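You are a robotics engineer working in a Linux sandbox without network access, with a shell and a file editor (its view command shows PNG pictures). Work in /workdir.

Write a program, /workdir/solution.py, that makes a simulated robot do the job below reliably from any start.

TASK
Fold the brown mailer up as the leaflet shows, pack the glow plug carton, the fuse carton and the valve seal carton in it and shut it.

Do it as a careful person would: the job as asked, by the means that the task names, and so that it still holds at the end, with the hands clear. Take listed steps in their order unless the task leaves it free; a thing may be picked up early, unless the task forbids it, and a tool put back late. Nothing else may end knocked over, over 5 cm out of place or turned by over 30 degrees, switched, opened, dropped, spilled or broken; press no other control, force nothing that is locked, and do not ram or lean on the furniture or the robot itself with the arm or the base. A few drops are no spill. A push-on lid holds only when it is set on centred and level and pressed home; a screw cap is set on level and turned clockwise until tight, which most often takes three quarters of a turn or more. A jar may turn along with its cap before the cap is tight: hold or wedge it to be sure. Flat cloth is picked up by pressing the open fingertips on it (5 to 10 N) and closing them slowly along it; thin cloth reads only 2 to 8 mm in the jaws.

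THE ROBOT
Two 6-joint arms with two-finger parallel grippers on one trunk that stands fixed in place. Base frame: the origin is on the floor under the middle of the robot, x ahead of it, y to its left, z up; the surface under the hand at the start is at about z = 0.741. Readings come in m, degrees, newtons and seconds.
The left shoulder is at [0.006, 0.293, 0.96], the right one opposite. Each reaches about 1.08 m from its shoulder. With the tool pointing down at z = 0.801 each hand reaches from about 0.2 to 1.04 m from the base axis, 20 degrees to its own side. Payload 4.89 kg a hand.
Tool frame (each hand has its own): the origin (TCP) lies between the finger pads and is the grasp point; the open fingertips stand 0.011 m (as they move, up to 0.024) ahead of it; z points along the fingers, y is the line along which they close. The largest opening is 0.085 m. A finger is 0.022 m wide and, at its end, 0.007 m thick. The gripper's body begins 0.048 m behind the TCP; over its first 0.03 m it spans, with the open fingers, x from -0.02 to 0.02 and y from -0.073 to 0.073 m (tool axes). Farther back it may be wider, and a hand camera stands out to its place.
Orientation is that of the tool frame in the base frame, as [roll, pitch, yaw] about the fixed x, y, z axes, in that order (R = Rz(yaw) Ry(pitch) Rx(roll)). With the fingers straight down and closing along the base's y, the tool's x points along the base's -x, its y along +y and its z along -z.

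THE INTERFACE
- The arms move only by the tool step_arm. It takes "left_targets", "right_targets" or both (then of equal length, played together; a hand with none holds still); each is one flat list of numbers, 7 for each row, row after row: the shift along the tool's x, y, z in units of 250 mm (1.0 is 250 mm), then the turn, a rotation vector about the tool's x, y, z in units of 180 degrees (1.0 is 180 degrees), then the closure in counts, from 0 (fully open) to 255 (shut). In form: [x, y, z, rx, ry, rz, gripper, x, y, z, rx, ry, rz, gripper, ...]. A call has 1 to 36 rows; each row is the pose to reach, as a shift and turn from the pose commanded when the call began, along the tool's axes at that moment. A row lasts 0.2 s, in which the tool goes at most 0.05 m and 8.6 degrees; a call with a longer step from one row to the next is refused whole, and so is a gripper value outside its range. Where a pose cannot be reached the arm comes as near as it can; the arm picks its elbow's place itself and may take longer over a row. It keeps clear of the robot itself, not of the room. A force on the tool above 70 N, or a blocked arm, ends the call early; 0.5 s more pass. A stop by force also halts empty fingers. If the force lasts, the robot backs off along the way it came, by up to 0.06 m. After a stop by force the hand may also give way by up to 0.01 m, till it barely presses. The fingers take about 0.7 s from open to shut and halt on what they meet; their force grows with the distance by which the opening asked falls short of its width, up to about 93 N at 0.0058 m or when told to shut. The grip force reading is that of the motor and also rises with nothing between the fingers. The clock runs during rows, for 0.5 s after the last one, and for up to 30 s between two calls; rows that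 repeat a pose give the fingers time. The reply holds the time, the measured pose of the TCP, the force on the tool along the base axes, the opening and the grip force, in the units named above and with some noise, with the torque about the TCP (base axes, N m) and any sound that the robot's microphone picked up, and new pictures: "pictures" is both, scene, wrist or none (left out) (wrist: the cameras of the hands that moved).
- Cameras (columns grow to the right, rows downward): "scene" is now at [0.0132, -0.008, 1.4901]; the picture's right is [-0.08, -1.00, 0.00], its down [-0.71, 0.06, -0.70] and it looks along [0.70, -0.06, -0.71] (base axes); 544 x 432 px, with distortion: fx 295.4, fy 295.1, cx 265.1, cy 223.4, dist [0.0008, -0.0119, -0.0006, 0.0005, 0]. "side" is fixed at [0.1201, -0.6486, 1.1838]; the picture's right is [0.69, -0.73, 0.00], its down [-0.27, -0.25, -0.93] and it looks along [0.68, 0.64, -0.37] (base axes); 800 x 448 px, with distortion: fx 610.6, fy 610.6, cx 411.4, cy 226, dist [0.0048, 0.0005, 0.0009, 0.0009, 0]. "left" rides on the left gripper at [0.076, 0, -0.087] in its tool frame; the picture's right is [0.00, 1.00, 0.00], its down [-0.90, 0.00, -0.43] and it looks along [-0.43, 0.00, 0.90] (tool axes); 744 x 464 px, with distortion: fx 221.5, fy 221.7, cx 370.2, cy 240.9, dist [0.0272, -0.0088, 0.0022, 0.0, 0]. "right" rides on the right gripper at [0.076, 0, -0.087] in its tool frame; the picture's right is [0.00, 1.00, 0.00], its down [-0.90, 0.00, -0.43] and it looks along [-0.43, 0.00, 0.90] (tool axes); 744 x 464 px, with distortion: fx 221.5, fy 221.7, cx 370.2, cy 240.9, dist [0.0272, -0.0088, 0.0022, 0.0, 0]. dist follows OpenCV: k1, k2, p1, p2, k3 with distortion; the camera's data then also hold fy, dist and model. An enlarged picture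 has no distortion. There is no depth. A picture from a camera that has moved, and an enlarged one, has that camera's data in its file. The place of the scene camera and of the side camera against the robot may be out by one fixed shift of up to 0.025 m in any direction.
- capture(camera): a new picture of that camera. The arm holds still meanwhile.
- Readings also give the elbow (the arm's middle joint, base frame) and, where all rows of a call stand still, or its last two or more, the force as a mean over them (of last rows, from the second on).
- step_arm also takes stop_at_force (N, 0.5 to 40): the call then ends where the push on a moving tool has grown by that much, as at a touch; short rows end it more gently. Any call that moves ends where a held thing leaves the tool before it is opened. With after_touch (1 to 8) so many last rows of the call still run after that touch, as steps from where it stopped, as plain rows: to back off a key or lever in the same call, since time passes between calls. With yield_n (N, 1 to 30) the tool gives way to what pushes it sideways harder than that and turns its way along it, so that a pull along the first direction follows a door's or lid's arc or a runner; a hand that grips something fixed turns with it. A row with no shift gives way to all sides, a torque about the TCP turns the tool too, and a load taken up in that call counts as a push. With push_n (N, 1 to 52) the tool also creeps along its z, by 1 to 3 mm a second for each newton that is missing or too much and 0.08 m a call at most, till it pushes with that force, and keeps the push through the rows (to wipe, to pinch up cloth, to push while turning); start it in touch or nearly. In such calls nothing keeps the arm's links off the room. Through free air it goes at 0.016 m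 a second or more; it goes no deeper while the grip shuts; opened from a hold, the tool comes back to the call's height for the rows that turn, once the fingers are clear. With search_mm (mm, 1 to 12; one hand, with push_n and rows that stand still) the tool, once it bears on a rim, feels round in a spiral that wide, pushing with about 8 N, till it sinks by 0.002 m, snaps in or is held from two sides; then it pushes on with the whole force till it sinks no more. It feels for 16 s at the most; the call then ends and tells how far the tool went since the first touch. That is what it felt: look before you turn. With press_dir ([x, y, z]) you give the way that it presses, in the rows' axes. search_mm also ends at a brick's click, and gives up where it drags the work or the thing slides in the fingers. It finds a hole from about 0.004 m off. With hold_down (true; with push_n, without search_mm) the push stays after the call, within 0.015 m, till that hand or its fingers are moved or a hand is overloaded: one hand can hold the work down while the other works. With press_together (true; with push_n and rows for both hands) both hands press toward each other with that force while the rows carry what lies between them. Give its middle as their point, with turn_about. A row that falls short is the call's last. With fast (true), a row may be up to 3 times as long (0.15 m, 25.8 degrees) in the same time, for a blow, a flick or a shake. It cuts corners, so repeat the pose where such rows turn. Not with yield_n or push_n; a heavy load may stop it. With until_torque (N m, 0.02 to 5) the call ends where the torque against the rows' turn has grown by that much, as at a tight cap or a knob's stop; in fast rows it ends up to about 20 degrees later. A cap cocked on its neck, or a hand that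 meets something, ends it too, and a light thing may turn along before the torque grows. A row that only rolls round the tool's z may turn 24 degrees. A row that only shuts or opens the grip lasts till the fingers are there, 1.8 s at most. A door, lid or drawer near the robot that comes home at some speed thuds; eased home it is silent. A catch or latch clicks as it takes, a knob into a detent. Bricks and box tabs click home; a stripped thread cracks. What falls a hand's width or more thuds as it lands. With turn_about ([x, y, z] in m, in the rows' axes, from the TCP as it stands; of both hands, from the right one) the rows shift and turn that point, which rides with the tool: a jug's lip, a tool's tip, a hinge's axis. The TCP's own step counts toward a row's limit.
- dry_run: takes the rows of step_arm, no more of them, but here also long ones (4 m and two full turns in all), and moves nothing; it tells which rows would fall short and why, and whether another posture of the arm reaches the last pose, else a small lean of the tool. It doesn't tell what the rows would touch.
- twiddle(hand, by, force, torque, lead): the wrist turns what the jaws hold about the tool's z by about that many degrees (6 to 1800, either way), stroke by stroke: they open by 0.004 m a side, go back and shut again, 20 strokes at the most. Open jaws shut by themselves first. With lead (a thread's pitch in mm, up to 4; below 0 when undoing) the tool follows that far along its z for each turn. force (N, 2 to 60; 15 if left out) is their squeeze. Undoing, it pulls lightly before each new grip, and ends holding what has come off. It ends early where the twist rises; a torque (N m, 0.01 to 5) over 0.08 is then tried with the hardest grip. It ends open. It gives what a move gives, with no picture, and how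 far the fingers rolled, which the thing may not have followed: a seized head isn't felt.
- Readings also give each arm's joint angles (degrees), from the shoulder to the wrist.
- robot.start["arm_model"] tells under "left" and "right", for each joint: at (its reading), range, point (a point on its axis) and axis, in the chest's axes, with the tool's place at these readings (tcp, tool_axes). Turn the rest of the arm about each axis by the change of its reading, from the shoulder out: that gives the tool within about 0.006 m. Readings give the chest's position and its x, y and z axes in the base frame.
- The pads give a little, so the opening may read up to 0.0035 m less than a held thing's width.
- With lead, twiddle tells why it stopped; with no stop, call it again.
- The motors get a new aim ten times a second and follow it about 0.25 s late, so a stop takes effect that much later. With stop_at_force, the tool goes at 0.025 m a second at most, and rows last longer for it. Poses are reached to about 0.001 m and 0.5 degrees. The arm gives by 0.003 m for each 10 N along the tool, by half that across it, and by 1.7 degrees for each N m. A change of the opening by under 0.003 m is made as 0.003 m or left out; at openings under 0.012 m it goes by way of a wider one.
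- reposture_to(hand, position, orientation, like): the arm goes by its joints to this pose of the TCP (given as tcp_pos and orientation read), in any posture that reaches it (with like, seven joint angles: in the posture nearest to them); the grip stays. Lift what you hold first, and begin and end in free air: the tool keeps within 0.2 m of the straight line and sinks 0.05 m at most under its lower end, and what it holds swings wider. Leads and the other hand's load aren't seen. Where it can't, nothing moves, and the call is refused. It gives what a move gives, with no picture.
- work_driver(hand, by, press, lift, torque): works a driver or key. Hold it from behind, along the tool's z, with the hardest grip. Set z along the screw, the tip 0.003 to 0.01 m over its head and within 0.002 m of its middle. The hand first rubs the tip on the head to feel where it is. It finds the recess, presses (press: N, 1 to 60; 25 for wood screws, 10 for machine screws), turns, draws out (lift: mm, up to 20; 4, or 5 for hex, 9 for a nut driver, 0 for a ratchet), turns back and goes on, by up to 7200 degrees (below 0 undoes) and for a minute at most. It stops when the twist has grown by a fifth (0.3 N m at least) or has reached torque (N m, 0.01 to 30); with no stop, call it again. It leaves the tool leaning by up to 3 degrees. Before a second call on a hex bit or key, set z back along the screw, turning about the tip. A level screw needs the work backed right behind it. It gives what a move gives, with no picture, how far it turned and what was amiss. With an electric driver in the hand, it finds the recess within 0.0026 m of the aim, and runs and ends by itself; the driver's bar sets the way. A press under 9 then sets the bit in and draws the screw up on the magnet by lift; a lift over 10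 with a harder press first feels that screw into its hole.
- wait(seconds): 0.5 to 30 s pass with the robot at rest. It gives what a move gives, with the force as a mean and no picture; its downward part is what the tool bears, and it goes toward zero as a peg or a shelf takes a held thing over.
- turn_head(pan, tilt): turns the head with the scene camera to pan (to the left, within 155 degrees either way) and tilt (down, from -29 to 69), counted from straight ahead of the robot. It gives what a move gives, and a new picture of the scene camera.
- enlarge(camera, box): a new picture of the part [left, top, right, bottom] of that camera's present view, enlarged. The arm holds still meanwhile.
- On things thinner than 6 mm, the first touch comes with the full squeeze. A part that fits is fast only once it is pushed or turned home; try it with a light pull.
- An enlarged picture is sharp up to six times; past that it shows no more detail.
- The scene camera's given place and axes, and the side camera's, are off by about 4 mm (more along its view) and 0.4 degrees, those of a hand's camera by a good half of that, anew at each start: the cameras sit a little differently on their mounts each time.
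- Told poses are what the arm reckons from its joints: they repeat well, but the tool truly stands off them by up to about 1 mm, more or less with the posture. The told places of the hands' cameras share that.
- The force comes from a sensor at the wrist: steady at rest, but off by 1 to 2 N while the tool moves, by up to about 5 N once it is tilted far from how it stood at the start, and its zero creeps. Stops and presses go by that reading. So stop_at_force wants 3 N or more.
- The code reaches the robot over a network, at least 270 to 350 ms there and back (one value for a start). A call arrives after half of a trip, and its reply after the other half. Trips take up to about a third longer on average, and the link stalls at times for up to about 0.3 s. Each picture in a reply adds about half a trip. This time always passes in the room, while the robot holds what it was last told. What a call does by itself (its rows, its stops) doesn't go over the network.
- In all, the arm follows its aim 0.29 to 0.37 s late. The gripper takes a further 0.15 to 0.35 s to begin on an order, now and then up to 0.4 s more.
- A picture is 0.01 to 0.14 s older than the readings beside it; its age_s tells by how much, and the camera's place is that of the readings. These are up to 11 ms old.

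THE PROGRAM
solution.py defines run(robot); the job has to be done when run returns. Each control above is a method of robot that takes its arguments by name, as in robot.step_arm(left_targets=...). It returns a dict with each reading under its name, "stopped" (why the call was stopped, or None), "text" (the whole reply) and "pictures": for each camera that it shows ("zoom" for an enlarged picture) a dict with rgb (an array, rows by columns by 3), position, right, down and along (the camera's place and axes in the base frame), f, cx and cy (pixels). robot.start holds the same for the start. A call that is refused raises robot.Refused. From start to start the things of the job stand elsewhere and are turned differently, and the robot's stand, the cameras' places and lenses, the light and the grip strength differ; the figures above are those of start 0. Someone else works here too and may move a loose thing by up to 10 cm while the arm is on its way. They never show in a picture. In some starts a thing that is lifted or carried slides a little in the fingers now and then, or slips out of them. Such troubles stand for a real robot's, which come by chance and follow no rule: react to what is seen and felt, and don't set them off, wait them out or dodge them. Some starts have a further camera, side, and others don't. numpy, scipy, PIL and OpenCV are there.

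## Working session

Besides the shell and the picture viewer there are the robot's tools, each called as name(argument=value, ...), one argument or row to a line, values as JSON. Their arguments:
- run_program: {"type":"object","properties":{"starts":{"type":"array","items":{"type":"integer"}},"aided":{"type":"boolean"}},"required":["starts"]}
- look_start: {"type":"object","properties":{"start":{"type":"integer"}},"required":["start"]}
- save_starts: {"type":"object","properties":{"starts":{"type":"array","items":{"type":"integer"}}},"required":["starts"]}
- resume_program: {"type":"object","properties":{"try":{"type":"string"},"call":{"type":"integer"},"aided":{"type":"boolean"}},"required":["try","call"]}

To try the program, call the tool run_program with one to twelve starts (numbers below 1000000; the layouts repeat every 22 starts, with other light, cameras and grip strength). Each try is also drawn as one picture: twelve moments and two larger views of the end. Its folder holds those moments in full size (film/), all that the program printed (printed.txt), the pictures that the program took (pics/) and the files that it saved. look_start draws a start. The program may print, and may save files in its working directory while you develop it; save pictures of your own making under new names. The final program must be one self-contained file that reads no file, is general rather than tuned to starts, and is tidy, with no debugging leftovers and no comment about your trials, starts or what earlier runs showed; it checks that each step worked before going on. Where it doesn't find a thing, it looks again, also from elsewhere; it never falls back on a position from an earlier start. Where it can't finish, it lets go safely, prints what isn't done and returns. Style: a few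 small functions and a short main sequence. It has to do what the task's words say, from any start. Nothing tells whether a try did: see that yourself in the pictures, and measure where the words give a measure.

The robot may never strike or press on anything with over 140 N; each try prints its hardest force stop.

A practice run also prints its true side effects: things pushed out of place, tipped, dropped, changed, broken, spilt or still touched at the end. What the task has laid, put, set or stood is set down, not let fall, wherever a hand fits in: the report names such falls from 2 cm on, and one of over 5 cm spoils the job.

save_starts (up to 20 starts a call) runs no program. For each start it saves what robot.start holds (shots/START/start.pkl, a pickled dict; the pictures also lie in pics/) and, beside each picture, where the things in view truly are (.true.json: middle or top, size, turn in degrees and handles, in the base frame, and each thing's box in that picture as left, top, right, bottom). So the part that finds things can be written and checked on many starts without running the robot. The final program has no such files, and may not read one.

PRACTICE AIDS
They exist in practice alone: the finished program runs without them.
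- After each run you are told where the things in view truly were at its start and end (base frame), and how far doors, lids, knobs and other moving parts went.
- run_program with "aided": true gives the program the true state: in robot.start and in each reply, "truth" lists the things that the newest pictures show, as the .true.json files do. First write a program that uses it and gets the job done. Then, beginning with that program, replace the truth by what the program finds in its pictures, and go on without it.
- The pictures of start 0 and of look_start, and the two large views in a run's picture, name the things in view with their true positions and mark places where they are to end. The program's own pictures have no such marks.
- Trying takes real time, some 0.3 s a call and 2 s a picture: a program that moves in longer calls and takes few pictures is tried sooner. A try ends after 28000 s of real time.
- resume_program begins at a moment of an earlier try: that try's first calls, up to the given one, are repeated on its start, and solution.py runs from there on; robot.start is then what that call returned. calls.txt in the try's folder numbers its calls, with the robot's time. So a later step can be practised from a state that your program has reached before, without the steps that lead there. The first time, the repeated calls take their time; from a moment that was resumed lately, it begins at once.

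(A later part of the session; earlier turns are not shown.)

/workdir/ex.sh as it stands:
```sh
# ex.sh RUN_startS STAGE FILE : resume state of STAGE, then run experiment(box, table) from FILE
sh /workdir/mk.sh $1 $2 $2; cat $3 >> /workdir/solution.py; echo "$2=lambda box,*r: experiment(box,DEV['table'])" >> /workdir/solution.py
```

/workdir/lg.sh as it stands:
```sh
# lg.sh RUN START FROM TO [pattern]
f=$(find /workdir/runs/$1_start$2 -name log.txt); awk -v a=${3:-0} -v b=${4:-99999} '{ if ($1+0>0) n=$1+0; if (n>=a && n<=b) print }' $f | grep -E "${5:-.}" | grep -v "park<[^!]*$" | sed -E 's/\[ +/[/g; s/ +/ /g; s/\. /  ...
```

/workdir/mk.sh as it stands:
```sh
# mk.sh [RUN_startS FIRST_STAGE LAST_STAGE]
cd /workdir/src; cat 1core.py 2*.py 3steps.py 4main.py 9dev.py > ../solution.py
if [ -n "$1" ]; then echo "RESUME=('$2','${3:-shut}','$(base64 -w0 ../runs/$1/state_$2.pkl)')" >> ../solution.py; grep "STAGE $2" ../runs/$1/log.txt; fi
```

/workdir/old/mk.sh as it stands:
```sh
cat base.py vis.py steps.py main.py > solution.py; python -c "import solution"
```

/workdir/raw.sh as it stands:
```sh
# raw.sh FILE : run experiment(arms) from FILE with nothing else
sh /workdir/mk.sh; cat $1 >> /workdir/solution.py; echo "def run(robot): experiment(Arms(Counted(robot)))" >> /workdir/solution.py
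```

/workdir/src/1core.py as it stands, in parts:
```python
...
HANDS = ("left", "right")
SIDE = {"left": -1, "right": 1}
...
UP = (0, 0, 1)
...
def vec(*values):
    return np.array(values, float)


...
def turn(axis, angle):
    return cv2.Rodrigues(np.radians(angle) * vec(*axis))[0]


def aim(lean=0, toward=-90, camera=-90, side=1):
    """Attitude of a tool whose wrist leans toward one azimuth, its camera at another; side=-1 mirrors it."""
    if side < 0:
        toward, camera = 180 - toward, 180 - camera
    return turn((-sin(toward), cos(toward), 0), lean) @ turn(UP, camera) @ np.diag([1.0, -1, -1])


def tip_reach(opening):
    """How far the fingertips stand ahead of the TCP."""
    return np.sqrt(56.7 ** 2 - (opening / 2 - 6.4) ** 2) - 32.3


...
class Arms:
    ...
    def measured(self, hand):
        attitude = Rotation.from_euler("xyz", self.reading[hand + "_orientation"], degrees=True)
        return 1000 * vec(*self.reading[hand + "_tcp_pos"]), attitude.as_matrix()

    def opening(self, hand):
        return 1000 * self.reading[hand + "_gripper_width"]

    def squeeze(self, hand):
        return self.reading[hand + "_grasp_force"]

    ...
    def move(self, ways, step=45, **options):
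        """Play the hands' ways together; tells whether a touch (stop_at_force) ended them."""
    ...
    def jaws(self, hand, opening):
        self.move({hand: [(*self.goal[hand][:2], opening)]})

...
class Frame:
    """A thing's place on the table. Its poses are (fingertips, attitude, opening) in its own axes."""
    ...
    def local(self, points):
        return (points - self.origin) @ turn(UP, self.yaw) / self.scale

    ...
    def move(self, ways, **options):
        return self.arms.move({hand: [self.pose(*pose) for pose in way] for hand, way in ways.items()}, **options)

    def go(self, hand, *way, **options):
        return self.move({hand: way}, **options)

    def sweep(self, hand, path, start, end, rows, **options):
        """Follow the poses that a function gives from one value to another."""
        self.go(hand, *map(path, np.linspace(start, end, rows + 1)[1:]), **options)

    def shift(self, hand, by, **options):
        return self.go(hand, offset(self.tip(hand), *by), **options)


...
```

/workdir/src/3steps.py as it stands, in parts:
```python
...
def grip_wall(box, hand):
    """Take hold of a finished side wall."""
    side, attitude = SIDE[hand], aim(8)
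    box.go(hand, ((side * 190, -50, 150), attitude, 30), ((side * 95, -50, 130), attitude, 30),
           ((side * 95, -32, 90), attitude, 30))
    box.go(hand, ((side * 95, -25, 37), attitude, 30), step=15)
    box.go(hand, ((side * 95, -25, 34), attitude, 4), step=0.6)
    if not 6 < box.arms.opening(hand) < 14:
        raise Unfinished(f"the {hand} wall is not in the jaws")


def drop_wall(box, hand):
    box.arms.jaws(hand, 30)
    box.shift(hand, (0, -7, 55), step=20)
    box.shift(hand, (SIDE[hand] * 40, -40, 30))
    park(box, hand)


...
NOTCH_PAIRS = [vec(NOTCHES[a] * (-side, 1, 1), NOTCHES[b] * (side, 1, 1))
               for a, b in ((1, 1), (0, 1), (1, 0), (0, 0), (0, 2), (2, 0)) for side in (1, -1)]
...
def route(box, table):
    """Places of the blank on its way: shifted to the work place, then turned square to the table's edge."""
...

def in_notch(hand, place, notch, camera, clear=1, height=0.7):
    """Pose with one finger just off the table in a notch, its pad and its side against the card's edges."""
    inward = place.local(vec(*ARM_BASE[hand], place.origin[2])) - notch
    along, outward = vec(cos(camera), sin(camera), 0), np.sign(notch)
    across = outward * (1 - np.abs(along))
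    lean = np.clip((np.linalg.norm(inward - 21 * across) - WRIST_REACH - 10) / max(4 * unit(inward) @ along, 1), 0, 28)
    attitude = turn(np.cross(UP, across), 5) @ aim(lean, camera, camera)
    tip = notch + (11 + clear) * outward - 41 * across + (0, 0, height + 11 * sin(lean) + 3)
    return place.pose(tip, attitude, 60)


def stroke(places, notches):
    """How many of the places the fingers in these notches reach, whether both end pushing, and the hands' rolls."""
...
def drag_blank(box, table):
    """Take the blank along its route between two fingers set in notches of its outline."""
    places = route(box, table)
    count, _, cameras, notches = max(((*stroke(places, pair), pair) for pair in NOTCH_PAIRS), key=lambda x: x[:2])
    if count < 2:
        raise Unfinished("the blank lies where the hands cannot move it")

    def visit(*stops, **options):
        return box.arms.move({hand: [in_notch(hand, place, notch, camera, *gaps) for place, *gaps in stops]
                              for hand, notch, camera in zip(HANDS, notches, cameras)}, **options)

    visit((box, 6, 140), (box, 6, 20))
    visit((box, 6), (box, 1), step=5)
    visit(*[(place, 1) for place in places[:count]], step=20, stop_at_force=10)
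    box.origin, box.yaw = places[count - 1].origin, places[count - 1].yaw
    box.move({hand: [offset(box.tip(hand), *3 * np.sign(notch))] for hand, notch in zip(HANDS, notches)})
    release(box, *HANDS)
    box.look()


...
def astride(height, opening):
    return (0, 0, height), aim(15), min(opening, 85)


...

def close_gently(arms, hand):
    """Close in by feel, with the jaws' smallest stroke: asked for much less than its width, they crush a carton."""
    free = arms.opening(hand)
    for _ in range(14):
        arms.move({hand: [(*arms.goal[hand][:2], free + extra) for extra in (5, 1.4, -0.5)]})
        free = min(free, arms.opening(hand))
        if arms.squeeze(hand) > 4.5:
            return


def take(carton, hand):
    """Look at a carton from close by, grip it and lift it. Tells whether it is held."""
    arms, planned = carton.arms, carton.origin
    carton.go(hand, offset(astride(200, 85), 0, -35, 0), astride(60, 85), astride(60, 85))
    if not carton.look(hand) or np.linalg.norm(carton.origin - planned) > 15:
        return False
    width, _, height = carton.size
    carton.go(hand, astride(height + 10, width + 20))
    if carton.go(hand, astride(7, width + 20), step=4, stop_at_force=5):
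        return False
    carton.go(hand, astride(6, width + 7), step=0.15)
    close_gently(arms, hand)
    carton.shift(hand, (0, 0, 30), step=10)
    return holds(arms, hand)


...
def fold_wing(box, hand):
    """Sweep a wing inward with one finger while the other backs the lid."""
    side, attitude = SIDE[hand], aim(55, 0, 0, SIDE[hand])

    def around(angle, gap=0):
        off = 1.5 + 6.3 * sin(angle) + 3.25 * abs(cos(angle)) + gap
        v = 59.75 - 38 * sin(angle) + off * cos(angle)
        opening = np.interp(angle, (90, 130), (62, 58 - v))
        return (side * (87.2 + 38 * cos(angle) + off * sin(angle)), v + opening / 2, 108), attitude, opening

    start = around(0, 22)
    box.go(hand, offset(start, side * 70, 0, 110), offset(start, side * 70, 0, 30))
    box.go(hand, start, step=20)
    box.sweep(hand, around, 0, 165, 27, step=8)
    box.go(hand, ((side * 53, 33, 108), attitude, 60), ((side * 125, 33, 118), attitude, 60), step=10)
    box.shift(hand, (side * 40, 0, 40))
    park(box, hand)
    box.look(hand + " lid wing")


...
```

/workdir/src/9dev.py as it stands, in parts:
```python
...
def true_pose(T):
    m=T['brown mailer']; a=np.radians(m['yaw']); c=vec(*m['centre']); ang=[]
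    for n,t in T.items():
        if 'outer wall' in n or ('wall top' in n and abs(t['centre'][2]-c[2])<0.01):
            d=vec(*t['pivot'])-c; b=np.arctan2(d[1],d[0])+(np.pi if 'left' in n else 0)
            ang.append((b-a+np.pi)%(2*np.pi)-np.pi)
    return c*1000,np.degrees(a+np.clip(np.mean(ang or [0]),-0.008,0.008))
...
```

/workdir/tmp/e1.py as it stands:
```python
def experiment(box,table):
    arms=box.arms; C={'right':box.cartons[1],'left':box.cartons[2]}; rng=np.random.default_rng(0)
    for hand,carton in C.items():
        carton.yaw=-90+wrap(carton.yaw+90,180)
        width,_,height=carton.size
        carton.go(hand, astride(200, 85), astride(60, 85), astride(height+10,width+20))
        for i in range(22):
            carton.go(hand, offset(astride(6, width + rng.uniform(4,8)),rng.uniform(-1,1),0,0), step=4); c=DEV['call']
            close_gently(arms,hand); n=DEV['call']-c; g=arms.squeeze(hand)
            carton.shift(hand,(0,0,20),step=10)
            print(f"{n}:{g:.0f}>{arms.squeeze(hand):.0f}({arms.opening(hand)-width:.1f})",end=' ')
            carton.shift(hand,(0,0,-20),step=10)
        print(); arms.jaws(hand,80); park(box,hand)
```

resume_program(
  try="runs/044_start21",
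  call=20,
)

```text
start 21: the program ran to its end; ended at 1565 s after 754 calls; force stops 0; side effects: none; picture: runs/051_start21/film.png
truly, at the start (base frame, m): brown mailer middle [0.759, -0.09, 0.746], turned -64.0 degrees; glow plug carton middle [0.7, 0.256, 0.754], turned -106.0 degrees; brown mailer inside top [0.762, -0.088, 0.748], turned -64.0 degrees; fuse carton middle [0.728, -0.357, 0.752], turned -170.0 degrees; valve seal carton middle [1.036, -0.225, 0.753], turned -25.0 degrees; brown mailer right front ear middle [0.73, -0.237, 0.746], turned to -0.0 degrees (shut 90.0, open 0.0); brown mailer left inner wall middle [0.668, 0.097, 0.746], turned to 0.0 degrees (shut 90.0, open 0.0); brown mailer left wall top middle [0.684, 0.064, 0.746], turned to 0.0 degrees (shut 90.0, open 0.0); brown mailer left front ear middle [0.626, -0.021, 0.746], turned to -0.0 degrees (shut 90.0, open 0.0); brown mailer right inner wall middle [0.849, -0.278, 0.746], turned to 0.0 degrees (shut 90.0, open 0.0); brown mailer left outer wall middle [0.701, 0.03, 0.746], turned to -0.0 degrees (shut 90.0, open 0.0); brown mailer right wall top middle [0.833, -0.244, 0.746], turned to 0.0 degrees (shut 90.0, open 0.0); brown mailer right outer wall middle [0.816, -0.21, 0.746], turned to -0.0 degrees (shut 90.0, open 0.0); brown mailer front wall middle [0.677, -0.13, 0.746], turned to 0.0 degrees (shut 90.0, open 0.0); brown mailer left back ear middle [0.787, 0.057, 0.746], turned to 0.0 degrees (shut 90.0, open 0.0)
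truly, at the end (base frame, m): brown mailer middle [0.759, -0.09, 0.747], turned -64.0 degrees; glow plug carton middle [0.701, 0.256, 0.754], turned -106.0 degrees; brown mailer inside top [0.762, -0.088, 0.748], turned -64.0 degrees; fuse carton middle [0.729, -0.358, 0.752], turned -170.0 degrees; valve seal carton middle [1.036, -0.225, 0.753], turned -25.0 degrees; brown mailer left inner wall middle [0.668, 0.097, 0.747], turned to -0.0 degrees (shut 90.0, open 0.0); brown mailer left wall top middle [0.684, 0.064, 0.747], turned to -0.0 degrees (shut 90.0, open 0.0); brown mailer right front ear middle [0.73, -0.237, 0.747], turned to 0.0 degrees (shut 90.0, open 0.0); brown mailer left back ear middle [0.787, 0.057, 0.747], turned to 0.0 degrees (shut 90.0, open 0.0); brown mailer left outer wall middle [0.701, 0.03, 0.747], turned to 0.0 degrees (shut 90.0, open 0.0); brown mailer right inner wall middle [0.849, -0.278, 0.747], turned to -0.0 degrees (shut 90.0, open 0.0); brown mailer right wall top middle [0.833, -0.244, 0.747], turned to -0.0 degrees (shut 90.0, open 0.0); brown mailer right outer wall middle [0.816, -0.21, 0.747], turned to 0.0 degrees (shut 90.0, open 0.0); brown mailer left lid wing middle [0.872, 0.09, 0.747], turned to 0.0 degrees (shut 90.0, open 0.0); brown mailer left front ear middle [0.626, -0.021, 0.747], turned to 0.0 degrees (shut 90.0, open 0.0); brown mailer front wall middle [0.677, -0.129, 0.747], turned to 0.0 degrees (shut 90.0, open 0.0)
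truly, parts that move: brown mailer right front ear turns from 90 (shut) to 0 (open) degrees: -0 at the start, -0 to -0 on the way, 0 at the end; brown mailer left inner wall turns from 90 (shut) to 0 (open) degrees: 0 at the start, 0 to 0 on the way, -0 at the end; brown mailer left wall top turns from 90 (shut) to 0 (open) degrees: 0 at the start, 0 to 0 on the way, -0 at the end; brown mailer left front ear turns from 90 (shut) to 0 (open) degrees: -0 at the start, -0 to -0 on the way, 0 at the end; brown mailer right inner wall turns from 90 (shut) to 0 (open) degrees: 0 at the start, 0 to 0 on the way, -0 at the end; brown mailer left outer wall turns from 90 (shut) to 0 (open) degrees: -0 at the start, -0 to -0 on the way, 0 at the end; brown mailer right wall top turns from 90 (shut) to 0 (open) degrees: 0 at the start, 0 to 0 on the way, -0 at the end; brown mailer right outer wall turns from 90 (shut) to 0 (open) degrees: -0 at the start, -0 to -0 on the way, 0 at the end
14:0>0(4.9) 14:0>0(3.8) 14:0>0(5.9) 14:0>0(5.9) 14:0>0(5.9) 14:0>0(5.9) 14:0>0(3.8) 14:0>0(7.0) 14:0>0(7.0) 14:0>0(7.0) 14:0>0(3.8) 14:0>0(4.3) 14:0>0(3.8) 14:0>0(8.6) 14:0>0(7.8) 14:0>0(7.8) 14:0>0(3.8) 14:0>0(5.9) 14:0>0(1.4) 14:0>0(7.8) 14:0>0(7.8) 14:0>0(7.5) 
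14:0>0(3.7) 14:0>0(3.7) 14:0>0(4.0) 14:0>0(6.7) 14:0>0(6.4) 14:0>0(5.9) 14:0>0(4.0) 14:0>0(4.0) 14:0>0(2.1) 14:0>0(4.0) 14:0>0(4.0) 14:0>0(4.0) 14:0>0(3.7) 14:0>0(6.7) 14:0>0(4.8) 14:0>0(4.0) 14:0>0(4.0) 14:0>0(8.0) 14:0>0(8.0) 14:0>0(2.4) 14:0>0(1.6) 14:0>0(6.4) 
None 774 fw=0 bw=0 l=0 tf=0 lfe=0 lbe=0 low=0 lwt=-0 liw=-0 llw=0 rfe=0 rbe=0 row=0 rwt=-0 riw=-0 rlw=0
```

```bash
cd /workdir && cat > tmp/e2.py <<'E'
def experiment(arms):
    h='right'
    for one in (0,1):
      for base in (30,45.33,50.67):
        out=[]
        for d in (4/3,5/3,2,7/3,8/3):
            seq=(base+5,base,base-d); w=[]
            if one: arms.move({h:[(*arms.goal[h][:2],o) for o in seq[:2]]}); w.append(arms.opening(h)); arms.jaws(h,seq[2]); w.append(arms.opening(h))
            else:
                for o in seq: arms.jaws(h,o); w.append(arms.opening(h))
            out.append(f'{d:.1f}: '+' '.join(f'{x-base:.1f}' for x in w[-2:]))
        print(one,base,*out,sep=' | ')
E
sh raw.sh tmp/e2.py
```

```text
(no output)
```

resume_program(
  try="runs/044_start21",
  call=17,
)

```text
start 21: the program ran to its end; ended at 160 s after 75 calls; force stops 0; side effects: none; picture: runs/052_start21/film.png
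truly, at the start (base frame, m): brown mailer middle [0.759, -0.09, 0.746], turned -64.0 degrees; glow plug carton middle [0.7, 0.256, 0.754], turned -106.0 degrees; brown mailer inside top [0.762, -0.088, 0.748], turned -64.0 degrees; fuse carton middle [0.728, -0.357, 0.752], turned -170.0 degrees; valve seal carton middle [1.036, -0.225, 0.753], turned -25.0 degrees; brown mailer right front ear middle [0.73, -0.237, 0.746], turned to -0.0 degrees (shut 90.0, open 0.0); brown mailer left inner wall middle [0.668, 0.097, 0.746], turned to 0.0 degrees (shut 90.0, open 0.0); brown mailer left wall top middle [0.684, 0.064, 0.746], turned to 0.0 degrees (shut 90.0, open 0.0); brown mailer left front ear middle [0.626, -0.021, 0.746], turned to -0.0 degrees (shut 90.0, open 0.0); brown mailer right inner wall middle [0.849, -0.278, 0.746], turned to 0.0 degrees (shut 90.0, open 0.0); brown mailer left outer wall middle [0.701, 0.03, 0.746], turned to -0.0 degrees (shut 90.0, open 0.0); brown mailer right wall top middle [0.833, -0.244, 0.746], turned to 0.0 degrees (shut 90.0, open 0.0); brown mailer right outer wall middle [0.816, -0.21, 0.746], turned to -0.0 degrees (shut 90.0, open 0.0); brown mailer front wall middle [0.677, -0.13, 0.746], turned to 0.0 degrees (shut 90.0, open 0.0); brown mailer left back ear middle [0.787, 0.057, 0.746], turned to 0.0 degrees (shut 90.0, open 0.0)
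truly, at the end (base frame, m): brown mailer middle [0.759, -0.09, 0.747], turned -64.0 degrees; glow plug carton middle [0.7, 0.256, 0.754], turned -106.0 degrees; brown mailer inside top [0.762, -0.088, 0.748], turned -64.0 degrees; fuse carton middle [0.728, -0.357, 0.752], turned -170.0 degrees; valve seal carton middle [1.036, -0.225, 0.753], turned -25.0 degrees; brown mailer front wall middle [0.677, -0.129, 0.747], turned to 0.0 degrees (shut 90.0, open 0.0); brown mailer left inner wall middle [0.668, 0.097, 0.747], turned to -0.0 degrees (shut 90.0, open 0.0); brown mailer right front ear middle [0.73, -0.237, 0.747], turned to 0.0 degrees (shut 90.0, open 0.0); brown mailer left wall top middle [0.684, 0.064, 0.747], turned to -0.0 degrees (shut 90.0, open 0.0); brown mailer left front ear middle [0.626, -0.021, 0.747], turned to 0.0 degrees (shut 90.0, open 0.0); brown mailer left outer wall middle [0.701, 0.03, 0.747], turned to 0.0 degrees (shut 90.0, open 0.0); brown mailer right outer wall middle [0.816, -0.21, 0.747], turned to 0.0 degrees (shut 90.0, open 0.0); brown mailer left back ear middle [0.787, 0.057, 0.747], turned to 0.0 degrees (shut 90.0, open 0.0); brown mailer right wall top middle [0.833, -0.244, 0.747], turned to -0.0 degrees (shut 90.0, open 0.0)
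truly, parts that move: brown mailer right front ear turns from 90 (shut) to 0 (open) degrees: -0 at the start, -0 to -0 on the way, 0 at the end; brown mailer left inner wall turns from 90 (shut) to 0 (open) degrees: 0 at the start, 0 to 0 on the way, -0 at the end; brown mailer left wall top turns from 90 (shut) to 0 (open) degrees: 0 at the start, 0 to 0 on the way, -0 at the end; brown mailer left front ear turns from 90 (shut) to 0 (open) degrees: -0 at the start, -0 to -0 on the way, 0 at the end; brown mailer right inner wall turns from 90 (shut) to 0 (open) degrees: 0 at the start, 0 to 0 on the way, -0 at the end; brown mailer left outer wall turns from 90 (shut) to 0 (open) degrees: -0 at the start, -0 to -0 on the way, 0 at the end; brown mailer right wall top turns from 90 (shut) to 0 (open) degrees: 0 at the start, 0 to 0 on the way, -0 at the end; brown mailer right outer wall turns from 90 (shut) to 0 (open) degrees: -0 at the start, -0 to -0 on the way, 0 at the end
0 | 30 | 1.3: 0.1 0.1 | 1.7: 0.1 0.1 | 2.0: 0.1 -2.8 | 2.3: 0.1 -2.8 | 2.7: 0.1 -2.8
0 | 45.33 | 1.3: -0.2 -0.2 | 1.7: -0.2 -0.5 | 2.0: -0.2 -0.5 | 2.3: -0.2 -3.4 | 2.7: -0.2 -3.4
0 | 50.67 | 1.3: 0.5 0.5 | 1.7: 0.5 -2.7 | 2.0: 0.5 -2.7 | 2.3: 0.2 -2.7 | 2.7: 0.2 -2.7
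1 | 30 | 1.3: 0.1 0.1 | 1.7: 0.1 0.1 | 2.0: 0.1 -3.1 | 2.3: -0.4 -3.6 | 2.7: 0.4 -2.5
1 | 45.33 | 1.3: 0.3 0.3 | 1.7: 0.3 0.3 | 2.0: 0.3 -2.9 | 2.3: 0.3 -2.4 | 2.7: 0.3 -2.4
1 | 50.67 | 1.3: 0.2 0.2 | 1.7: 0.2 -2.7 | 2.0: 0.5 -2.7 | 2.3: 0.2 -2.7 | 2.7: 0.2 -3.0
```

```bash
cd /workdir && python - <<'E'
p='src/3steps.py'; s=open(p).read()
a=s.index('def close_gently'); b=s.index('def take(')
s=s[:a]+'''def close_gently(arms, hand):
    """Close in by feel, with the jaws' smallest stroke: asked for a millimetre under its width, they crush a carton."""
    free = arms.opening(hand)
    for start in (1.6, 1.95, 2.3) * 8:
        arms.move({hand: [(*arms.goal[hand][:2], free + extra) for extra in (6, start)]})
        arms.jaws(hand, free - 0.5)
        free = min(free, arms.opening(hand))
        if arms.squeeze(hand) > 4:
            return


'''+s[b:]
s=s.replace("astride(6, width + 7), step=0.15","astride(6, width + 5), step=0.15")
open(p,'w').write(s)
E
sed -i 's/rng.uniform(4,8)/rng.uniform(3,5)/; s/range(22)/range(20)/' tmp/e1.py; sh ex.sh 044_start21 clear_way tmp/e1.py
```

```text
20 ==== STAGE clear_way
```

resume_program(
  try="runs/044_start21",
  call=20,
)

```text
start 21: the program ran to its end; ended at 1364 s after 664 calls; force stops 0; side effects: none; picture: runs/053_start21/film.png
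truly, at the start (base frame, m): brown mailer middle [0.759, -0.09, 0.746], turned -64.0 degrees; glow plug carton middle [0.7, 0.256, 0.754], turned -106.0 degrees; brown mailer inside top [0.762, -0.088, 0.748], turned -64.0 degrees; fuse carton middle [0.728, -0.357, 0.752], turned -170.0 degrees; valve seal carton middle [1.036, -0.225, 0.753], turned -25.0 degrees; brown mailer right front ear middle [0.73, -0.237, 0.746], turned to -0.0 degrees (shut 90.0, open 0.0); brown mailer left inner wall middle [0.668, 0.097, 0.746], turned to 0.0 degrees (shut 90.0, open 0.0); brown mailer left wall top middle [0.684, 0.064, 0.746], turned to 0.0 degrees (shut 90.0, open 0.0); brown mailer left front ear middle [0.626, -0.021, 0.746], turned to -0.0 degrees (shut 90.0, open 0.0); brown mailer right inner wall middle [0.849, -0.278, 0.746], turned to 0.0 degrees (shut 90.0, open 0.0); brown mailer left outer wall middle [0.701, 0.03, 0.746], turned to -0.0 degrees (shut 90.0, open 0.0); brown mailer right wall top middle [0.833, -0.244, 0.746], turned to 0.0 degrees (shut 90.0, open 0.0); brown mailer right outer wall middle [0.816, -0.21, 0.746], turned to -0.0 degrees (shut 90.0, open 0.0); brown mailer front wall middle [0.677, -0.13, 0.746], turned to 0.0 degrees (shut 90.0, open 0.0); brown mailer left back ear middle [0.787, 0.057, 0.746], turned to 0.0 degrees (shut 90.0, open 0.0)
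truly, at the end (base frame, m): brown mailer middle [0.759, -0.09, 0.747], turned -64.0 degrees; glow plug carton middle [0.7, 0.255, 0.754], turned -106.0 degrees; brown mailer inside top [0.762, -0.088, 0.748], turned -64.0 degrees; fuse carton middle [0.73, -0.357, 0.752], turned -170.0 degrees; valve seal carton middle [1.036, -0.225, 0.753], turned -25.0 degrees; brown mailer left inner wall middle [0.668, 0.097, 0.747], turned to -0.0 degrees (shut 90.0, open 0.0); brown mailer left wall top middle [0.684, 0.064, 0.747], turned to -0.0 degrees (shut 90.0, open 0.0); brown mailer right front ear middle [0.73, -0.237, 0.747], turned to 0.0 degrees (shut 90.0, open 0.0); brown mailer left back ear middle [0.787, 0.057, 0.747], turned to 0.0 degrees (shut 90.0, open 0.0); brown mailer left outer wall middle [0.701, 0.03, 0.747], turned to 0.0 degrees (shut 90.0, open 0.0); brown mailer right inner wall middle [0.849, -0.278, 0.747], turned to -0.0 degrees (shut 90.0, open 0.0); brown mailer right wall top middle [0.833, -0.244, 0.747], turned to -0.0 degrees (shut 90.0, open 0.0); brown mailer right outer wall middle [0.816, -0.21, 0.747], turned to 0.0 degrees (shut 90.0, open 0.0); brown mailer left lid wing middle [0.872, 0.09, 0.747], turned to 0.0 degrees (shut 90.0, open 0.0); brown mailer left front ear middle [0.626, -0.021, 0.747], turned to 0.0 degrees (shut 90.0, open 0.0); brown mailer front wall middle [0.677, -0.129, 0.747], turned to 0.0 degrees (shut 90.0, open 0.0)
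truly, parts that move: brown mailer right front ear turns from 90 (shut) to 0 (open) degrees: -0 at the start, -0 to -0 on the way, 0 at the end; brown mailer left inner wall turns from 90 (shut) to 0 (open) degrees: 0 at the start, 0 to 0 on the way, -0 at the end; brown mailer left wall top turns from 90 (shut) to 0 (open) degrees: 0 at the start, 0 to 0 on the way, -0 at the end; brown mailer left front ear turns from 90 (shut) to 0 (open) degrees: -0 at the start, -0 to -0 on the way, 0 at the end; brown mailer right inner wall turns from 90 (shut) to 0 (open) degrees: 0 at the start, 0 to 0 on the way, -0 at the end; brown mailer left outer wall turns from 90 (shut) to 0 (open) degrees: -0 at the start, -0 to -0 on the way, 0 at the end; brown mailer right wall top turns from 90 (shut) to 0 (open) degrees: 0 at the start, 0 to 0 on the way, -0 at the end; brown mailer right outer wall turns from 90 (shut) to 0 (open) degrees: -0 at the start, -0 to -0 on the way, 0 at the end
14:6>5(-0.2) 10:6>6(-0.2) 20:7>7(-0.5) 14:4>4(-0.2) 12:5>5(-0.2) 14:4>5(-0.2) 16:6>6(-0.5) 12:5>5(-0.2) 14:5>5(-0.2) 12:5>6(-0.2) 10:5>5(-0.2) 14:7>7(-0.5) 12:4>4(-0.2) 22:5>5(-0.2) 16:4>4(-0.2) 14:6>6(-0.2) 10:5>5(-0.2) 16:6>6(-0.5) 16:5>5(-0.2) 18:5>5(-0.2) 
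10:7>7(-0.5) 12:6>5(-0.5) 18:6>6(-0.5) 12:5>5(-0.5) 8:5>5(-0.5) 14:6>6(-0.5) 12:5>6(-0.5) 10:6>6(-0.5) 12:6>4(-0.5) 14:6>6(-0.5) 10:4>4(-0.5) 10:5>4(-0.5) 12:7>7(-0.5) 12:5>5(-0.5) 16:5>5(-0.5) 16:6>7(-0.5) 10:5>4(-0.5) 16:7>7(-0.5) 12:4>4(-0.5) 16:6>6(-0.5) 
None 684 fw=0 bw=0 l=0 tf=0 lfe=0 lbe=0 low=0 lwt=-0 liw=-0 llw=0 rfe=0 rbe=0 row=0 rwt=-0 riw=-0 rlw=0
```

```bash
cd /workdir && cat > tmp/e1.py <<'E'
def experiment(box,table):
    arms=box.arms
    places = route(box, table)
    count, _, cameras, notches = max(((*stroke(places, pair), pair) for pair in NOTCH_PAIRS), key=lambda x: x[:2])
    print(count,len(places),cameras,notches)
    def visit(*stops, **options):
        return box.arms.move({hand: [in_notch(hand, place, notch, camera, *gaps) for place, *gaps in stops]
                              for hand, notch, camera in zip(HANDS, notches, cameras)}, **options)
    visit((box, 6, 140), (box, 6, 20))
    visit((box, 6), (box, 1), step=5)
    for place in places[:count:2][:9]:
        visit((place,1),step=20)
        T={t['name']:t for h in HANDS for t in arms.robot.capture(camera=h)['truth']}
        B=Frame(arms,*true_pose(T)); B.origin[2]=box.origin[2]; t=f'{B.local(place.origin)[:2]} {place.yaw:.0f} {B.yaw:.0f}'
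        for h,n in zip(HANDS,notches):
            p,R=arms.measured(h); c=[B.local(p+R@(x,y,tip_reach(60))) for x in(-11,11) for y in(-30,30)]
            c=min(c,key=lambda q:np.linalg.norm(q-n)); t+=f' | {(c-n)*np.r_[np.sign(n[:2]),1]} F{vec(*arms.reading[h+"_ft_force"])@turn(UP,B.yaw)} lean {np.degrees(np.arcsin(R[2,0])):.0f}'
        print(t)
E
sh ex.sh 044_start14 raise_walls tmp/e1.py
```

```text
41 ==== STAGE raise_walls
```

resume_program(
  try="runs/044_start14",
  call=41,
  aided=true,
)

```text
start 14: the program ran to its end; ended at 96 s after 29 calls; force stops 0; side effects: post box left inner is still touched; picture: runs/054_start14/film.png
truly, at the start (base frame, m): brown mailer middle [0.868, 0.075, 0.741], turned 60.0 degrees; glow plug carton middle [0.846, 0.332, 0.748], turned -77.0 degrees; brown mailer inside top [0.864, 0.077, 0.742], turned 60.0 degrees; fuse carton middle [0.764, -0.259, 0.748], turned -75.0 degrees; valve seal carton middle [0.956, -0.307, 0.748], turned -37.0 degrees; brown mailer tuck flap middle [0.637, 0.208, 0.741], turned to -0.0 degrees (shut 90.0, open 0.0); brown mailer lid middle [0.711, 0.166, 0.741], turned to -0.0 degrees (shut 90.0, open 0.0); brown mailer right lid wing middle [0.768, 0.263, 0.741], turned to 0.0 degrees (shut 90.0, open 0.0); brown mailer left inner wall middle [0.764, -0.105, 0.741], turned to 0.0 degrees (shut 90.0, open 0.0); brown mailer left lid wing middle [0.655, 0.068, 0.741], turned to 0.0 degrees (shut 90.0, open 0.0); brown mailer left wall top middle [0.782, -0.073, 0.741], turned to 0.0 degrees (shut 90.0, open 0.0); brown mailer back wall middle [0.789, 0.121, 0.741], turned to -0.0 degrees (shut 90.0, open 0.0); brown mailer left back ear middle [0.73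, 0.016, 0.741], turned to 0.0 degrees (shut 90.0, open 0.0); brown mailer right back ear middle [0.85, 0.224, 0.741], turned to 0.0 degrees (shut 90.0, open 0.0); brown mailer left outer wall middle [0.801, -0.04, 0.741], turned to -0.0 degrees (shut 90.0, open 0.0); brown mailer left front ear middle [0.885, -0.073, 0.741], turned to -0.0 degrees (shut 90.0, open 0.0)
truly, at the end (base frame, m): brown mailer middle [0.809, 0.068, 0.741], turned 58.0 degrees; glow plug carton middle [0.811, 0.471, 0.748], turned 4.0 degrees; brown mailer inside top [0.805, 0.07, 0.743], turned 58.0 degrees; fuse carton middle [0.764, -0.259, 0.748], turned -75.0 degrees; valve seal carton middle [0.956, -0.307, 0.748], turned -37.0 degrees; brown mailer right lid wing middle [0.714, 0.258, 0.741], turned to 0.0 degrees (shut 90.0, open 0.0); brown mailer left back ear middle [0.669, 0.012, 0.741], turned to 0.0 degrees (shut 90.0, open 0.0); brown mailer left wall top middle [0.719, -0.078, 0.741], turned to -0.1 degrees (shut 90.0, open 0.0); brown mailer left inner wall middle [0.7, -0.109, 0.741], turned to 0.1 degrees (shut 90.0, open 0.0); brown mailer left outer wall middle [0.739, -0.046, 0.741], turned to -0.0 degrees (shut 90.0, open 0.0); brown mailer left lid wing middle [0.596, 0.066, 0.741], turned to 0.0 degrees (shut 90.0, open 0.0); brown mailer right back ear middle [0.795, 0.217, 0.741], turned to 0.0 degrees (shut 90.0, open 0.0); brown mailer lid middle [0.655, 0.162, 0.741], turned to 0.0 degrees (shut 90.0, open 0.0); brown mailer tuck flap middle [0.582, 0.207, 0.741], turned to -0.0 degrees (shut 90.0, open 0.0); brown mailer left front ear middle [0.822, -0.082, 0.741], turned to 0.0 degrees (shut 90.0, open 0.0); brown mailer back wall middle [0.731, 0.116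, 0.741], turned to 0.0 degrees (shut 90.0, open 0.0)
truly, parts that move: brown mailer tuck flap turns from 90 (shut) to 0 (open) degrees: -0 at the start, -0 to -0 on the way, -0 at the end; brown mailer lid turns from 90 (shut) to 0 (open) degrees: -0 at the start, -0 to -0 on the way, 0 at the end; brown mailer right lid wing turns from 90 (shut) to 0 (open) degrees: 0 at the start, 0 to 0 on the way, 0 at the end; brown mailer left inner wall turns from 90 (shut) to 0 (open) degrees: 0 at the start, 0 to 0.1 on the way, 0.1 at the end; brown mailer left lid wing turns from 90 (shut) to 0 (open) degrees: 0 at the start, 0 to 0 on the way, 0 at the end; brown mailer left wall top turns from 90 (shut) to 0 (open) degrees: 0 at the start, -0.1 to 0 on the way, -0.1 at the end; brown mailer back wall turns from 90 (shut) to 0 (open) degrees: -0 at the start, -0 to -0 on the way, 0 at the end; brown mailer left back ear turns from 90 (shut) to 0 (open) degrees: 0 at the start, 0 to 0 on the way, 0 at the end
30 47 [-270, -180] [[  88.   226.     0. ]
 [-149.   -58.5    0. ]]
[0.9 0.5] 60 60 | [3.6 1.  0.8] F[ 1.   1.  -0.3] lean 0 | [ 0.9 -1.2  1.3] F[-0.4 -0.1  0.1] lean -0
[-5.4 10.5] 60 60 | [-3.8 11.2  0.8] F[ 0.1 -0.2 -0.1] lean -0 | [ 6.2 -9.5  3.1] F[ 1.3 -1.7  3. ] lean -0
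[-5.4 11.4] 60 59 | [-5.9 12.7  1.5] F[ 1.9 -1.5  0.8] lean -0 | [ 5.9 -8.7  3. ] F[ 0.6 -2.8  4.1] lean -0
[-6.1 11.8] 60 59 | [-6.4 13.2  1.7] F[ 1.9 -0.2  0.9] lean -0 | [ 6.4 -9.   3.2] F[ 0.9 -2.7  3.4] lean -0
[-5.5 11.9] 60 59 | [-5.7 13.6  0.7] F[ 1.6  0.2 -0.3] lean -0 | [ 6.2 -9.4  3.2] F[ 0.5 -2.8  3.5] lean -0
[-10.7  18.5] 56 59 | [ 0.8 15.6  0.5] F[-0.3 -0.1 -1.1] lean -0 | [ 13.6 -24.4   3.2] F[ 0.8 -1.7  4.2] lean -0
[-12.5  20.9] 48 58 | [27.3  1.7  0.9] F[-0.3  0.3 -0.7] lean -0 | [ 21.3 -48.    3.3] F[ 1.  -2.   4.6] lean -0
[-16.   25.6] 40 58 | [-6.4  5.9  6. ] F[ 0.2  0.6 -0.5] lean -0 | [ 27.8 -74.6   3.3] F[ 1.3 -1.8  4.8] lean -0
[-21.1  32.6] 32 58 | [16.3 -2.6  6.1] F[-0.4  0.1 -0.4] lean -0 | [  32.6 -103.     3.2] F[-0.  -2.   4.4] lean -0
None 70 fw=0 bw=-0 l=-0 tf=-0 lfe=0 lbe=0 low=-0 lwt=0 liw=0 llw=0 rfe=0 rbe=0 row=-0 rwt=0 riw=0 rlw=0
```

```bash
cd /workdir && sed -i 's/clear=1, height=0.7)/clear=1, height=-1)/; s/one finger just off the table in a notch/one finger on the table in a notch/; s/step=20, stop_at_force=10)/step=20, stop_at_force=18)/' src/3steps.py && sed -i 's/\[:9\]/[:15]/' tmp/e1.py && sh ex.sh 044_start14 raise_walls tmp/e1.py
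```

```text
41 ==== STAGE raise_walls
```

resume_program(
  try="runs/044_start14",
  call=41,
  aided=true,
)

```text
start 14: the program ran to its end; ended at 111 s after 47 calls; force stops 0; side effects: post box right dust is still touched; post box left side is still touched; picture: runs/055_start14/film.png
truly, at the start (base frame, m): brown mailer middle [0.868, 0.075, 0.741], turned 60.0 degrees; glow plug carton middle [0.846, 0.332, 0.748], turned -77.0 degrees; brown mailer inside top [0.864, 0.077, 0.742], turned 60.0 degrees; fuse carton middle [0.764, -0.259, 0.748], turned -75.0 degrees; valve seal carton middle [0.956, -0.307, 0.748], turned -37.0 degrees; brown mailer tuck flap middle [0.637, 0.208, 0.741], turned to -0.0 degrees (shut 90.0, open 0.0); brown mailer lid middle [0.711, 0.166, 0.741], turned to -0.0 degrees (shut 90.0, open 0.0); brown mailer right lid wing middle [0.768, 0.263, 0.741], turned to 0.0 degrees (shut 90.0, open 0.0); brown mailer left inner wall middle [0.764, -0.105, 0.741], turned to 0.0 degrees (shut 90.0, open 0.0); brown mailer left lid wing middle [0.655, 0.068, 0.741], turned to 0.0 degrees (shut 90.0, open 0.0); brown mailer left wall top middle [0.782, -0.073, 0.741], turned to 0.0 degrees (shut 90.0, open 0.0); brown mailer back wall middle [0.789, 0.121, 0.741], turned to -0.0 degrees (shut 90.0, open 0.0); brown mailer left back ear middle [0.73, 0.016, 0.741], turned to 0.0 degrees (shut 90.0, open 0.0); brown mailer right back ear middle [0.85, 0.224, 0.741], turned to 0.0 degrees (shut 90.0, open 0.0); brown mailer left outer wall middle [0.801, -0.04, 0.741], turned to -0.0 degrees (shut 90.0, open 0.0); brown mailer left front ear middle [0.885, -0.073, 0.741], turned to -0.0 degrees (shut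 90.0, open 0.0)
truly, at the end (base frame, m): brown mailer middle [0.777, 0.07, 0.741], turned -14.0 degrees; glow plug carton middle [0.811, 0.471, 0.748], turned 4.0 degrees; brown mailer inside top [0.778, 0.074, 0.743], turned -14.0 degrees; fuse carton middle [0.764, -0.259, 0.748], turned -75.0 degrees; valve seal carton middle [0.956, -0.307, 0.748], turned -37.0 degrees; brown mailer left wall top middle [0.611, 0.111, 0.741], turned to 0.1 degrees (shut 90.0, open 0.0); brown mailer left outer wall middle [0.648, 0.102, 0.741], turned to -0.6 degrees (shut 90.0, open 0.0); brown mailer left inner wall middle [0.575, 0.12, 0.741], turned to 0.0 degrees (shut 90.0, open 0.0); brown mailer left front ear middle [0.639, 0.012, 0.741], turned to 0.2 degrees (shut 90.0, open 0.0); brown mailer right lid wing middle [0.93, 0.218, 0.743], turned to 0.6 degrees (shut 90.0, open 0.0); brown mailer tuck flap middle [0.841, 0.329, 0.743], turned to 0.0 degrees (shut 90.0, open 0.0); brown mailer lid middle [0.821, 0.245, 0.743], turned to 0.1 degrees (shut 90.0, open 0.0); brown mailer left back ear middle [0.682, 0.186, 0.742], turned to 0.0 degrees (shut 90.0, open 0.0); brown mailer right back ear middle [0.915, 0.128, 0.742], turned to 0.0 degrees (shut 90.0, open 0.0); brown mailer back wall middle [0.799, 0.159, 0.742], turned to 0.2 degrees (shut 90.0, open 0.0); brown mailer front wall middle [0.756, -0.018, 0.741], turned to 0.0 degrees (shut 90.0, open 0.0)
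truly, parts that move: brown mailer tuck flap turns from 90 (shut) to 0 (open) degrees: -0 at the start, -0 to -0 on the way, 0 at the end; brown mailer lid turns from 90 (shut) to 0 (open) degrees: -0 at the start, -0 to 0.1 on the way, 0.1 at the end; brown mailer right lid wing turns from 90 (shut) to 0 (open) degrees: 0 at the start, 0 to 0.6 on the way, 0.6 at the end; brown mailer left inner wall turns from 90 (shut) to 0 (open) degrees: 0 at the start, 0 to 0 on the way, 0 at the end; brown mailer left lid wing turns from 90 (shut) to 0 (open) degrees: 0 at the start, 0 to 0 on the way, 0 at the end; brown mailer left wall top turns from 90 (shut) to 0 (open) degrees: 0 at the start, 0 to 0.1 on the way, 0.1 at the end; brown mailer back wall turns from 90 (shut) to 0 (open) degrees: -0 at the start, -0 to 0.2 on the way, 0.2 at the end; brown mailer left back ear turns from 90 (shut) to 0 (open) degrees: 0 at the start, 0 to 0 on the way, 0 at the end
30 47 [-270, -180] [[  88.   226.     0. ]
 [-149.   -58.5    0. ]]
[0. 0.] 60 60 | [3.1 1.5 0.5] F[2.1 3.2 4.5] lean 0 | [1.3 0.2 0.2] F[-0.8 -0.9  2.5] lean 0
[-1.8  2.2] 60 59 | [-1.5  2.6  0.6] F[ 2.2 -1.7  2.7] lean -0 | [ 2.7 -0.8  0.2] F[ 0.4 -1.7  2.9] lean -0
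[-2.   1.8] 60 60 | [-0.3  2.4  0.5] F[ 1.6 -0.8  3.2] lean -0 | [ 3.1 -1.3  0.3] F[ 0.6 -2.3  3. ] lean -0
[-1.9  2.7] 60 59 | [-2.1  3.8  0.5] F[ 1.7 -0.1  2.3] lean -0 | [ 2.4 -0.6  0.3] F[ 0.7 -1.9  3.4] lean -0
[-2.1  2.3] 60 60 | [-1.8  3.1  0.6] F[ 2.4 -0.6  2.5] lean -0 | [ 3.1 -0.5  0.3] F[ 0.7 -1.6  2.9] lean -0
[-2.5  1.2] 56 56 | [-0.4  2.   0.1] F[-0.4  1.1  2.2] lean -0 | [ 4.5 -0.5  0.4] F[-1.6 -3.4  2.8] lean 0
[-1.4  0.6] 48 48 | [ 1.1  1.9 -0.3] F[-0.5  3.1  3.1] lean -0 | [ 3.5 -0.6  0.3] F[-1.  -3.3  2.7] lean 0
[-1.1  2.1] 40 40 | [ 0.8  2.9 -0.6] F[-0.6  2.6  2.7] lean 0 | [ 3.  -1.   0.3] F[-1.2 -3.6  3.1] lean 0
[-0.9  1.9] 32 32 | [-0.3  3.1 -0.3] F[-0.3  1.7  2.4] lean -0 | [ 1.7 -0.   0.4] F[-0.2 -2.7  3.5] lean -0
[1.  1.7] 24 24 | [1.1 2.5 0.1] F[-1.2  2.2  2.1] lean 0 | [ 0.9 -0.8  0.3] F[-2.2 -1.4  3.8] lean 0
[ 3.7 -0. ] 17 17 | [ 7.1 -0.1  0.1] F[-0.7  2.   2.7] lean -0 | [-1.4 -0.4  0.3] F[-2.4 -1.8  4.1] lean 0
[3.9 0.2] 9 10 | [7.8 0.3 0.1] F[-0.5  2.4  2.3] lean -0 | [-1.5 -0.7  0.2] F[-1.  -3.7  4. ] lean 0
[ 4.2 -0.2] 1 2 | [ 8.6 -1.1  0.6] F[-0.6  2.   2.3] lean 0 | [-1.7 -0.2  0.3] F[-0.9 -3.4  3.3] lean 0
[ 4.1 -0.5] -7 -6 | [ 9.6 -0.6  0.5] F[-0.2  3.1  2.8] lean 0 | [-2.1 -0.7  0.5] F[-0.  -2.9  2.9] lean 0
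[ 4.2 -1. ] -15 -14 | [ 8.5 -1.3  3.9] F[-0.7  1.4  2.3] lean -9 | [-1.9 -0.2 -0.4] F[-1.1 -1.5  0.3] lean 0
None 88 fw=0 bw=-0 l=-0 tf=-0 lfe=0 lbe=0 low=-0 lwt=0 liw=0 llw=0 rfe=0 rbe=0 row=-0 rwt=0 riw=0 rlw=0
```

```bash
cd /workdir && sh lg.sh 044 20 310 384 'LOOK|assumed|wing|grip_wall|STAGE' 170; sh lg.sh 044 16 335 400 'LOOK|assumed' 150
```

```text
316 LOOK true_box<put_in moved [0 0 2] 0.0
327 LOOK true_box<look_for_cartons moved [0 0 2] 0.0
327 ==== STAGE fold_lid_flaps
328 674s grip_wall<fold_lid_flaps | r [94.3 -32.4 89.9] F[1 -1 1] w30.4 g0
329 676s grip_wall<fold_lid_flaps | r [95.1 -25.2 37.3] F[1 0 0] w30.4 g0
330 678s grip_wall<fold_lid_flaps | r [95 -25.2 34.8] F[1 0 2] w9.7 g26
334 LOOK true_box<fold_lid_flaps moved [-0.4 -0 2 ] 0.0
345 LOOK true_box<fold_tuck_flap moved [0 0 2] 0.0 l=1 tf=56
346 717s fold_wing<fold_lid_flaps | l [-195 117.9 137.7] F[1 -1 -2] w60.7 g0
347 718s fold_wing<fold_lid_flaps | l [-125.3 117 107.2] F[1 0 -2] w60.7 g0
348 726s fold_wing<fold_lid_flaps | l [-53.4 50.6 107.3] F[-2 0 -1] w14.1 g2
349 729s fold_wing<fold_lid_flaps | l [-126.2 33 118.1] F[2 -1 -2] w60.1 g0
350 731s fold_wing<fold_lid_flaps | l [-165.4 32.5 157.9] F[2 -1 -1] w60.1 g0
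 assumed left lid wing
354 LOOK true_box<fold_wing moved [0 0 2] 0.0 llw=84 l=-4
361 LOOK true_box<fold_lid_flaps moved [0 0 2] 0.0 llw=77
362 749s grip_wall<fold_lid_flaps | l [-94.7 -32.4 90.1] F[0 2 0] w29.9 g0
363 751s grip_wall<fold_lid_flaps | l [-94.5 -25.4 38.1] F[0 1 2] w29.9 g0
364 754s grip_wall<fold_lid_flaps | l [-94.6 -25.7 36.4] F[0 2 3] w9.9 g27
367 LOOK true_box<fold_lid_flaps moved [1 14 2] -0.6 l=5
368 760s fold_wing<fold_lid_flaps | r [195.5 118.3 138.6] F[1 -1 1] w63.1 g0
369 762s fold_wing<fold_lid_flaps | l [-95.4 -40.4 36.4] F[0 -3 11] w9.7 g26 | r [125.4 117.9 108.6] F[2 -2 1] w63.1 g0
370 769s fold_wing<fold_lid_flaps | r [52.8 51.3 108.6] F[4 -2 2] w14.3 g1
371 772s fold_wing<fold_lid_flaps | r [125.1 33.9 118.7] F[1 -1 1] w60.5 g0
372 774s fold_wing<fold_lid_flaps | r [164.9 33.3 157.6] F[1 -1 0] w60.5 g0
 assumed right lid wing
376 LOOK true_box<fold_wing moved [-1 1 2] 0.6 rlw=84
383 LOOK true_box<fold_lid_flaps moved [4 2 2] 2.0 llw=73 l=3 rlw=73
383 ==== STAGE shut
339 LOOK true_box<put_in moved [0 0 2] 0.7
350 LOOK true_box<look_for_cartons moved [-0.9 -1.1 2 ] -0.0
357 LOOK true_box<fold_lid_flaps moved [0 0.1 2 ] -0.5
368 LOOK true_box<fold_tuck_flap moved [0 0 2] 0.0 l=2 tf=54
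 assumed left lid wing
377 LOOK true_box<fold_wing moved [0 0 2] 0.0 llw=84 l=-1
384 LOOK true_box<fold_lid_flaps moved [0 0 2] 0.2 llw=78
390 LOOK true_box<fold_lid_flaps moved [0.9 14 2 ] -0.3 l=6
 assumed right lid wing
399 LOOK true_box<fold_wing moved [-1 1 2] 0.6 rlw=84
```

```bash
cd /workdir && python - <<'E'
p='src/3steps.py'; s=open(p).read()
s=s.replace('''    side, attitude = SIDE[hand], aim(8)
    box.go(hand, ((side * 190, -50, 150), attitude, 30), ((side * 95, -50, 130), attitude, 30),
           ((side * 95, -32, 90), attitude, 30))
    box.go(hand, ((side * 95, -25, 37), attitude, 30), step=15)
    box.go(hand, ((side * 95, -25, 34), attitude, 4), step=0.6)''','''    side, attitude = SIDE[hand], aim(24)
    box.go(hand, ((side * 190, -60, 150), attitude, 30), ((side * 95, -60, 125), attitude, 30),
           ((side * 95, -40, 88), attitude, 30))
    box.go(hand, ((side * 95, -20, 45), attitude, 30), step=15)
    box.go(hand, ((side * 95, -20, 42), attitude, 2), step=0.6)''')
s=s.replace("box.shift(hand, (0, -7, 55), step=20)","box.shift(hand, (0, -22, 50), step=20)")
s=s.replace("box.sweep(hand, around, 0, 165, 27, step=8)","box.sweep(hand, around, 0, 178, 29, step=8)")
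open(p,'w').write(s)
E
sh mk.sh 044_start20 fold_lid_flaps
```

```text
327 ==== STAGE fold_lid_flaps
```

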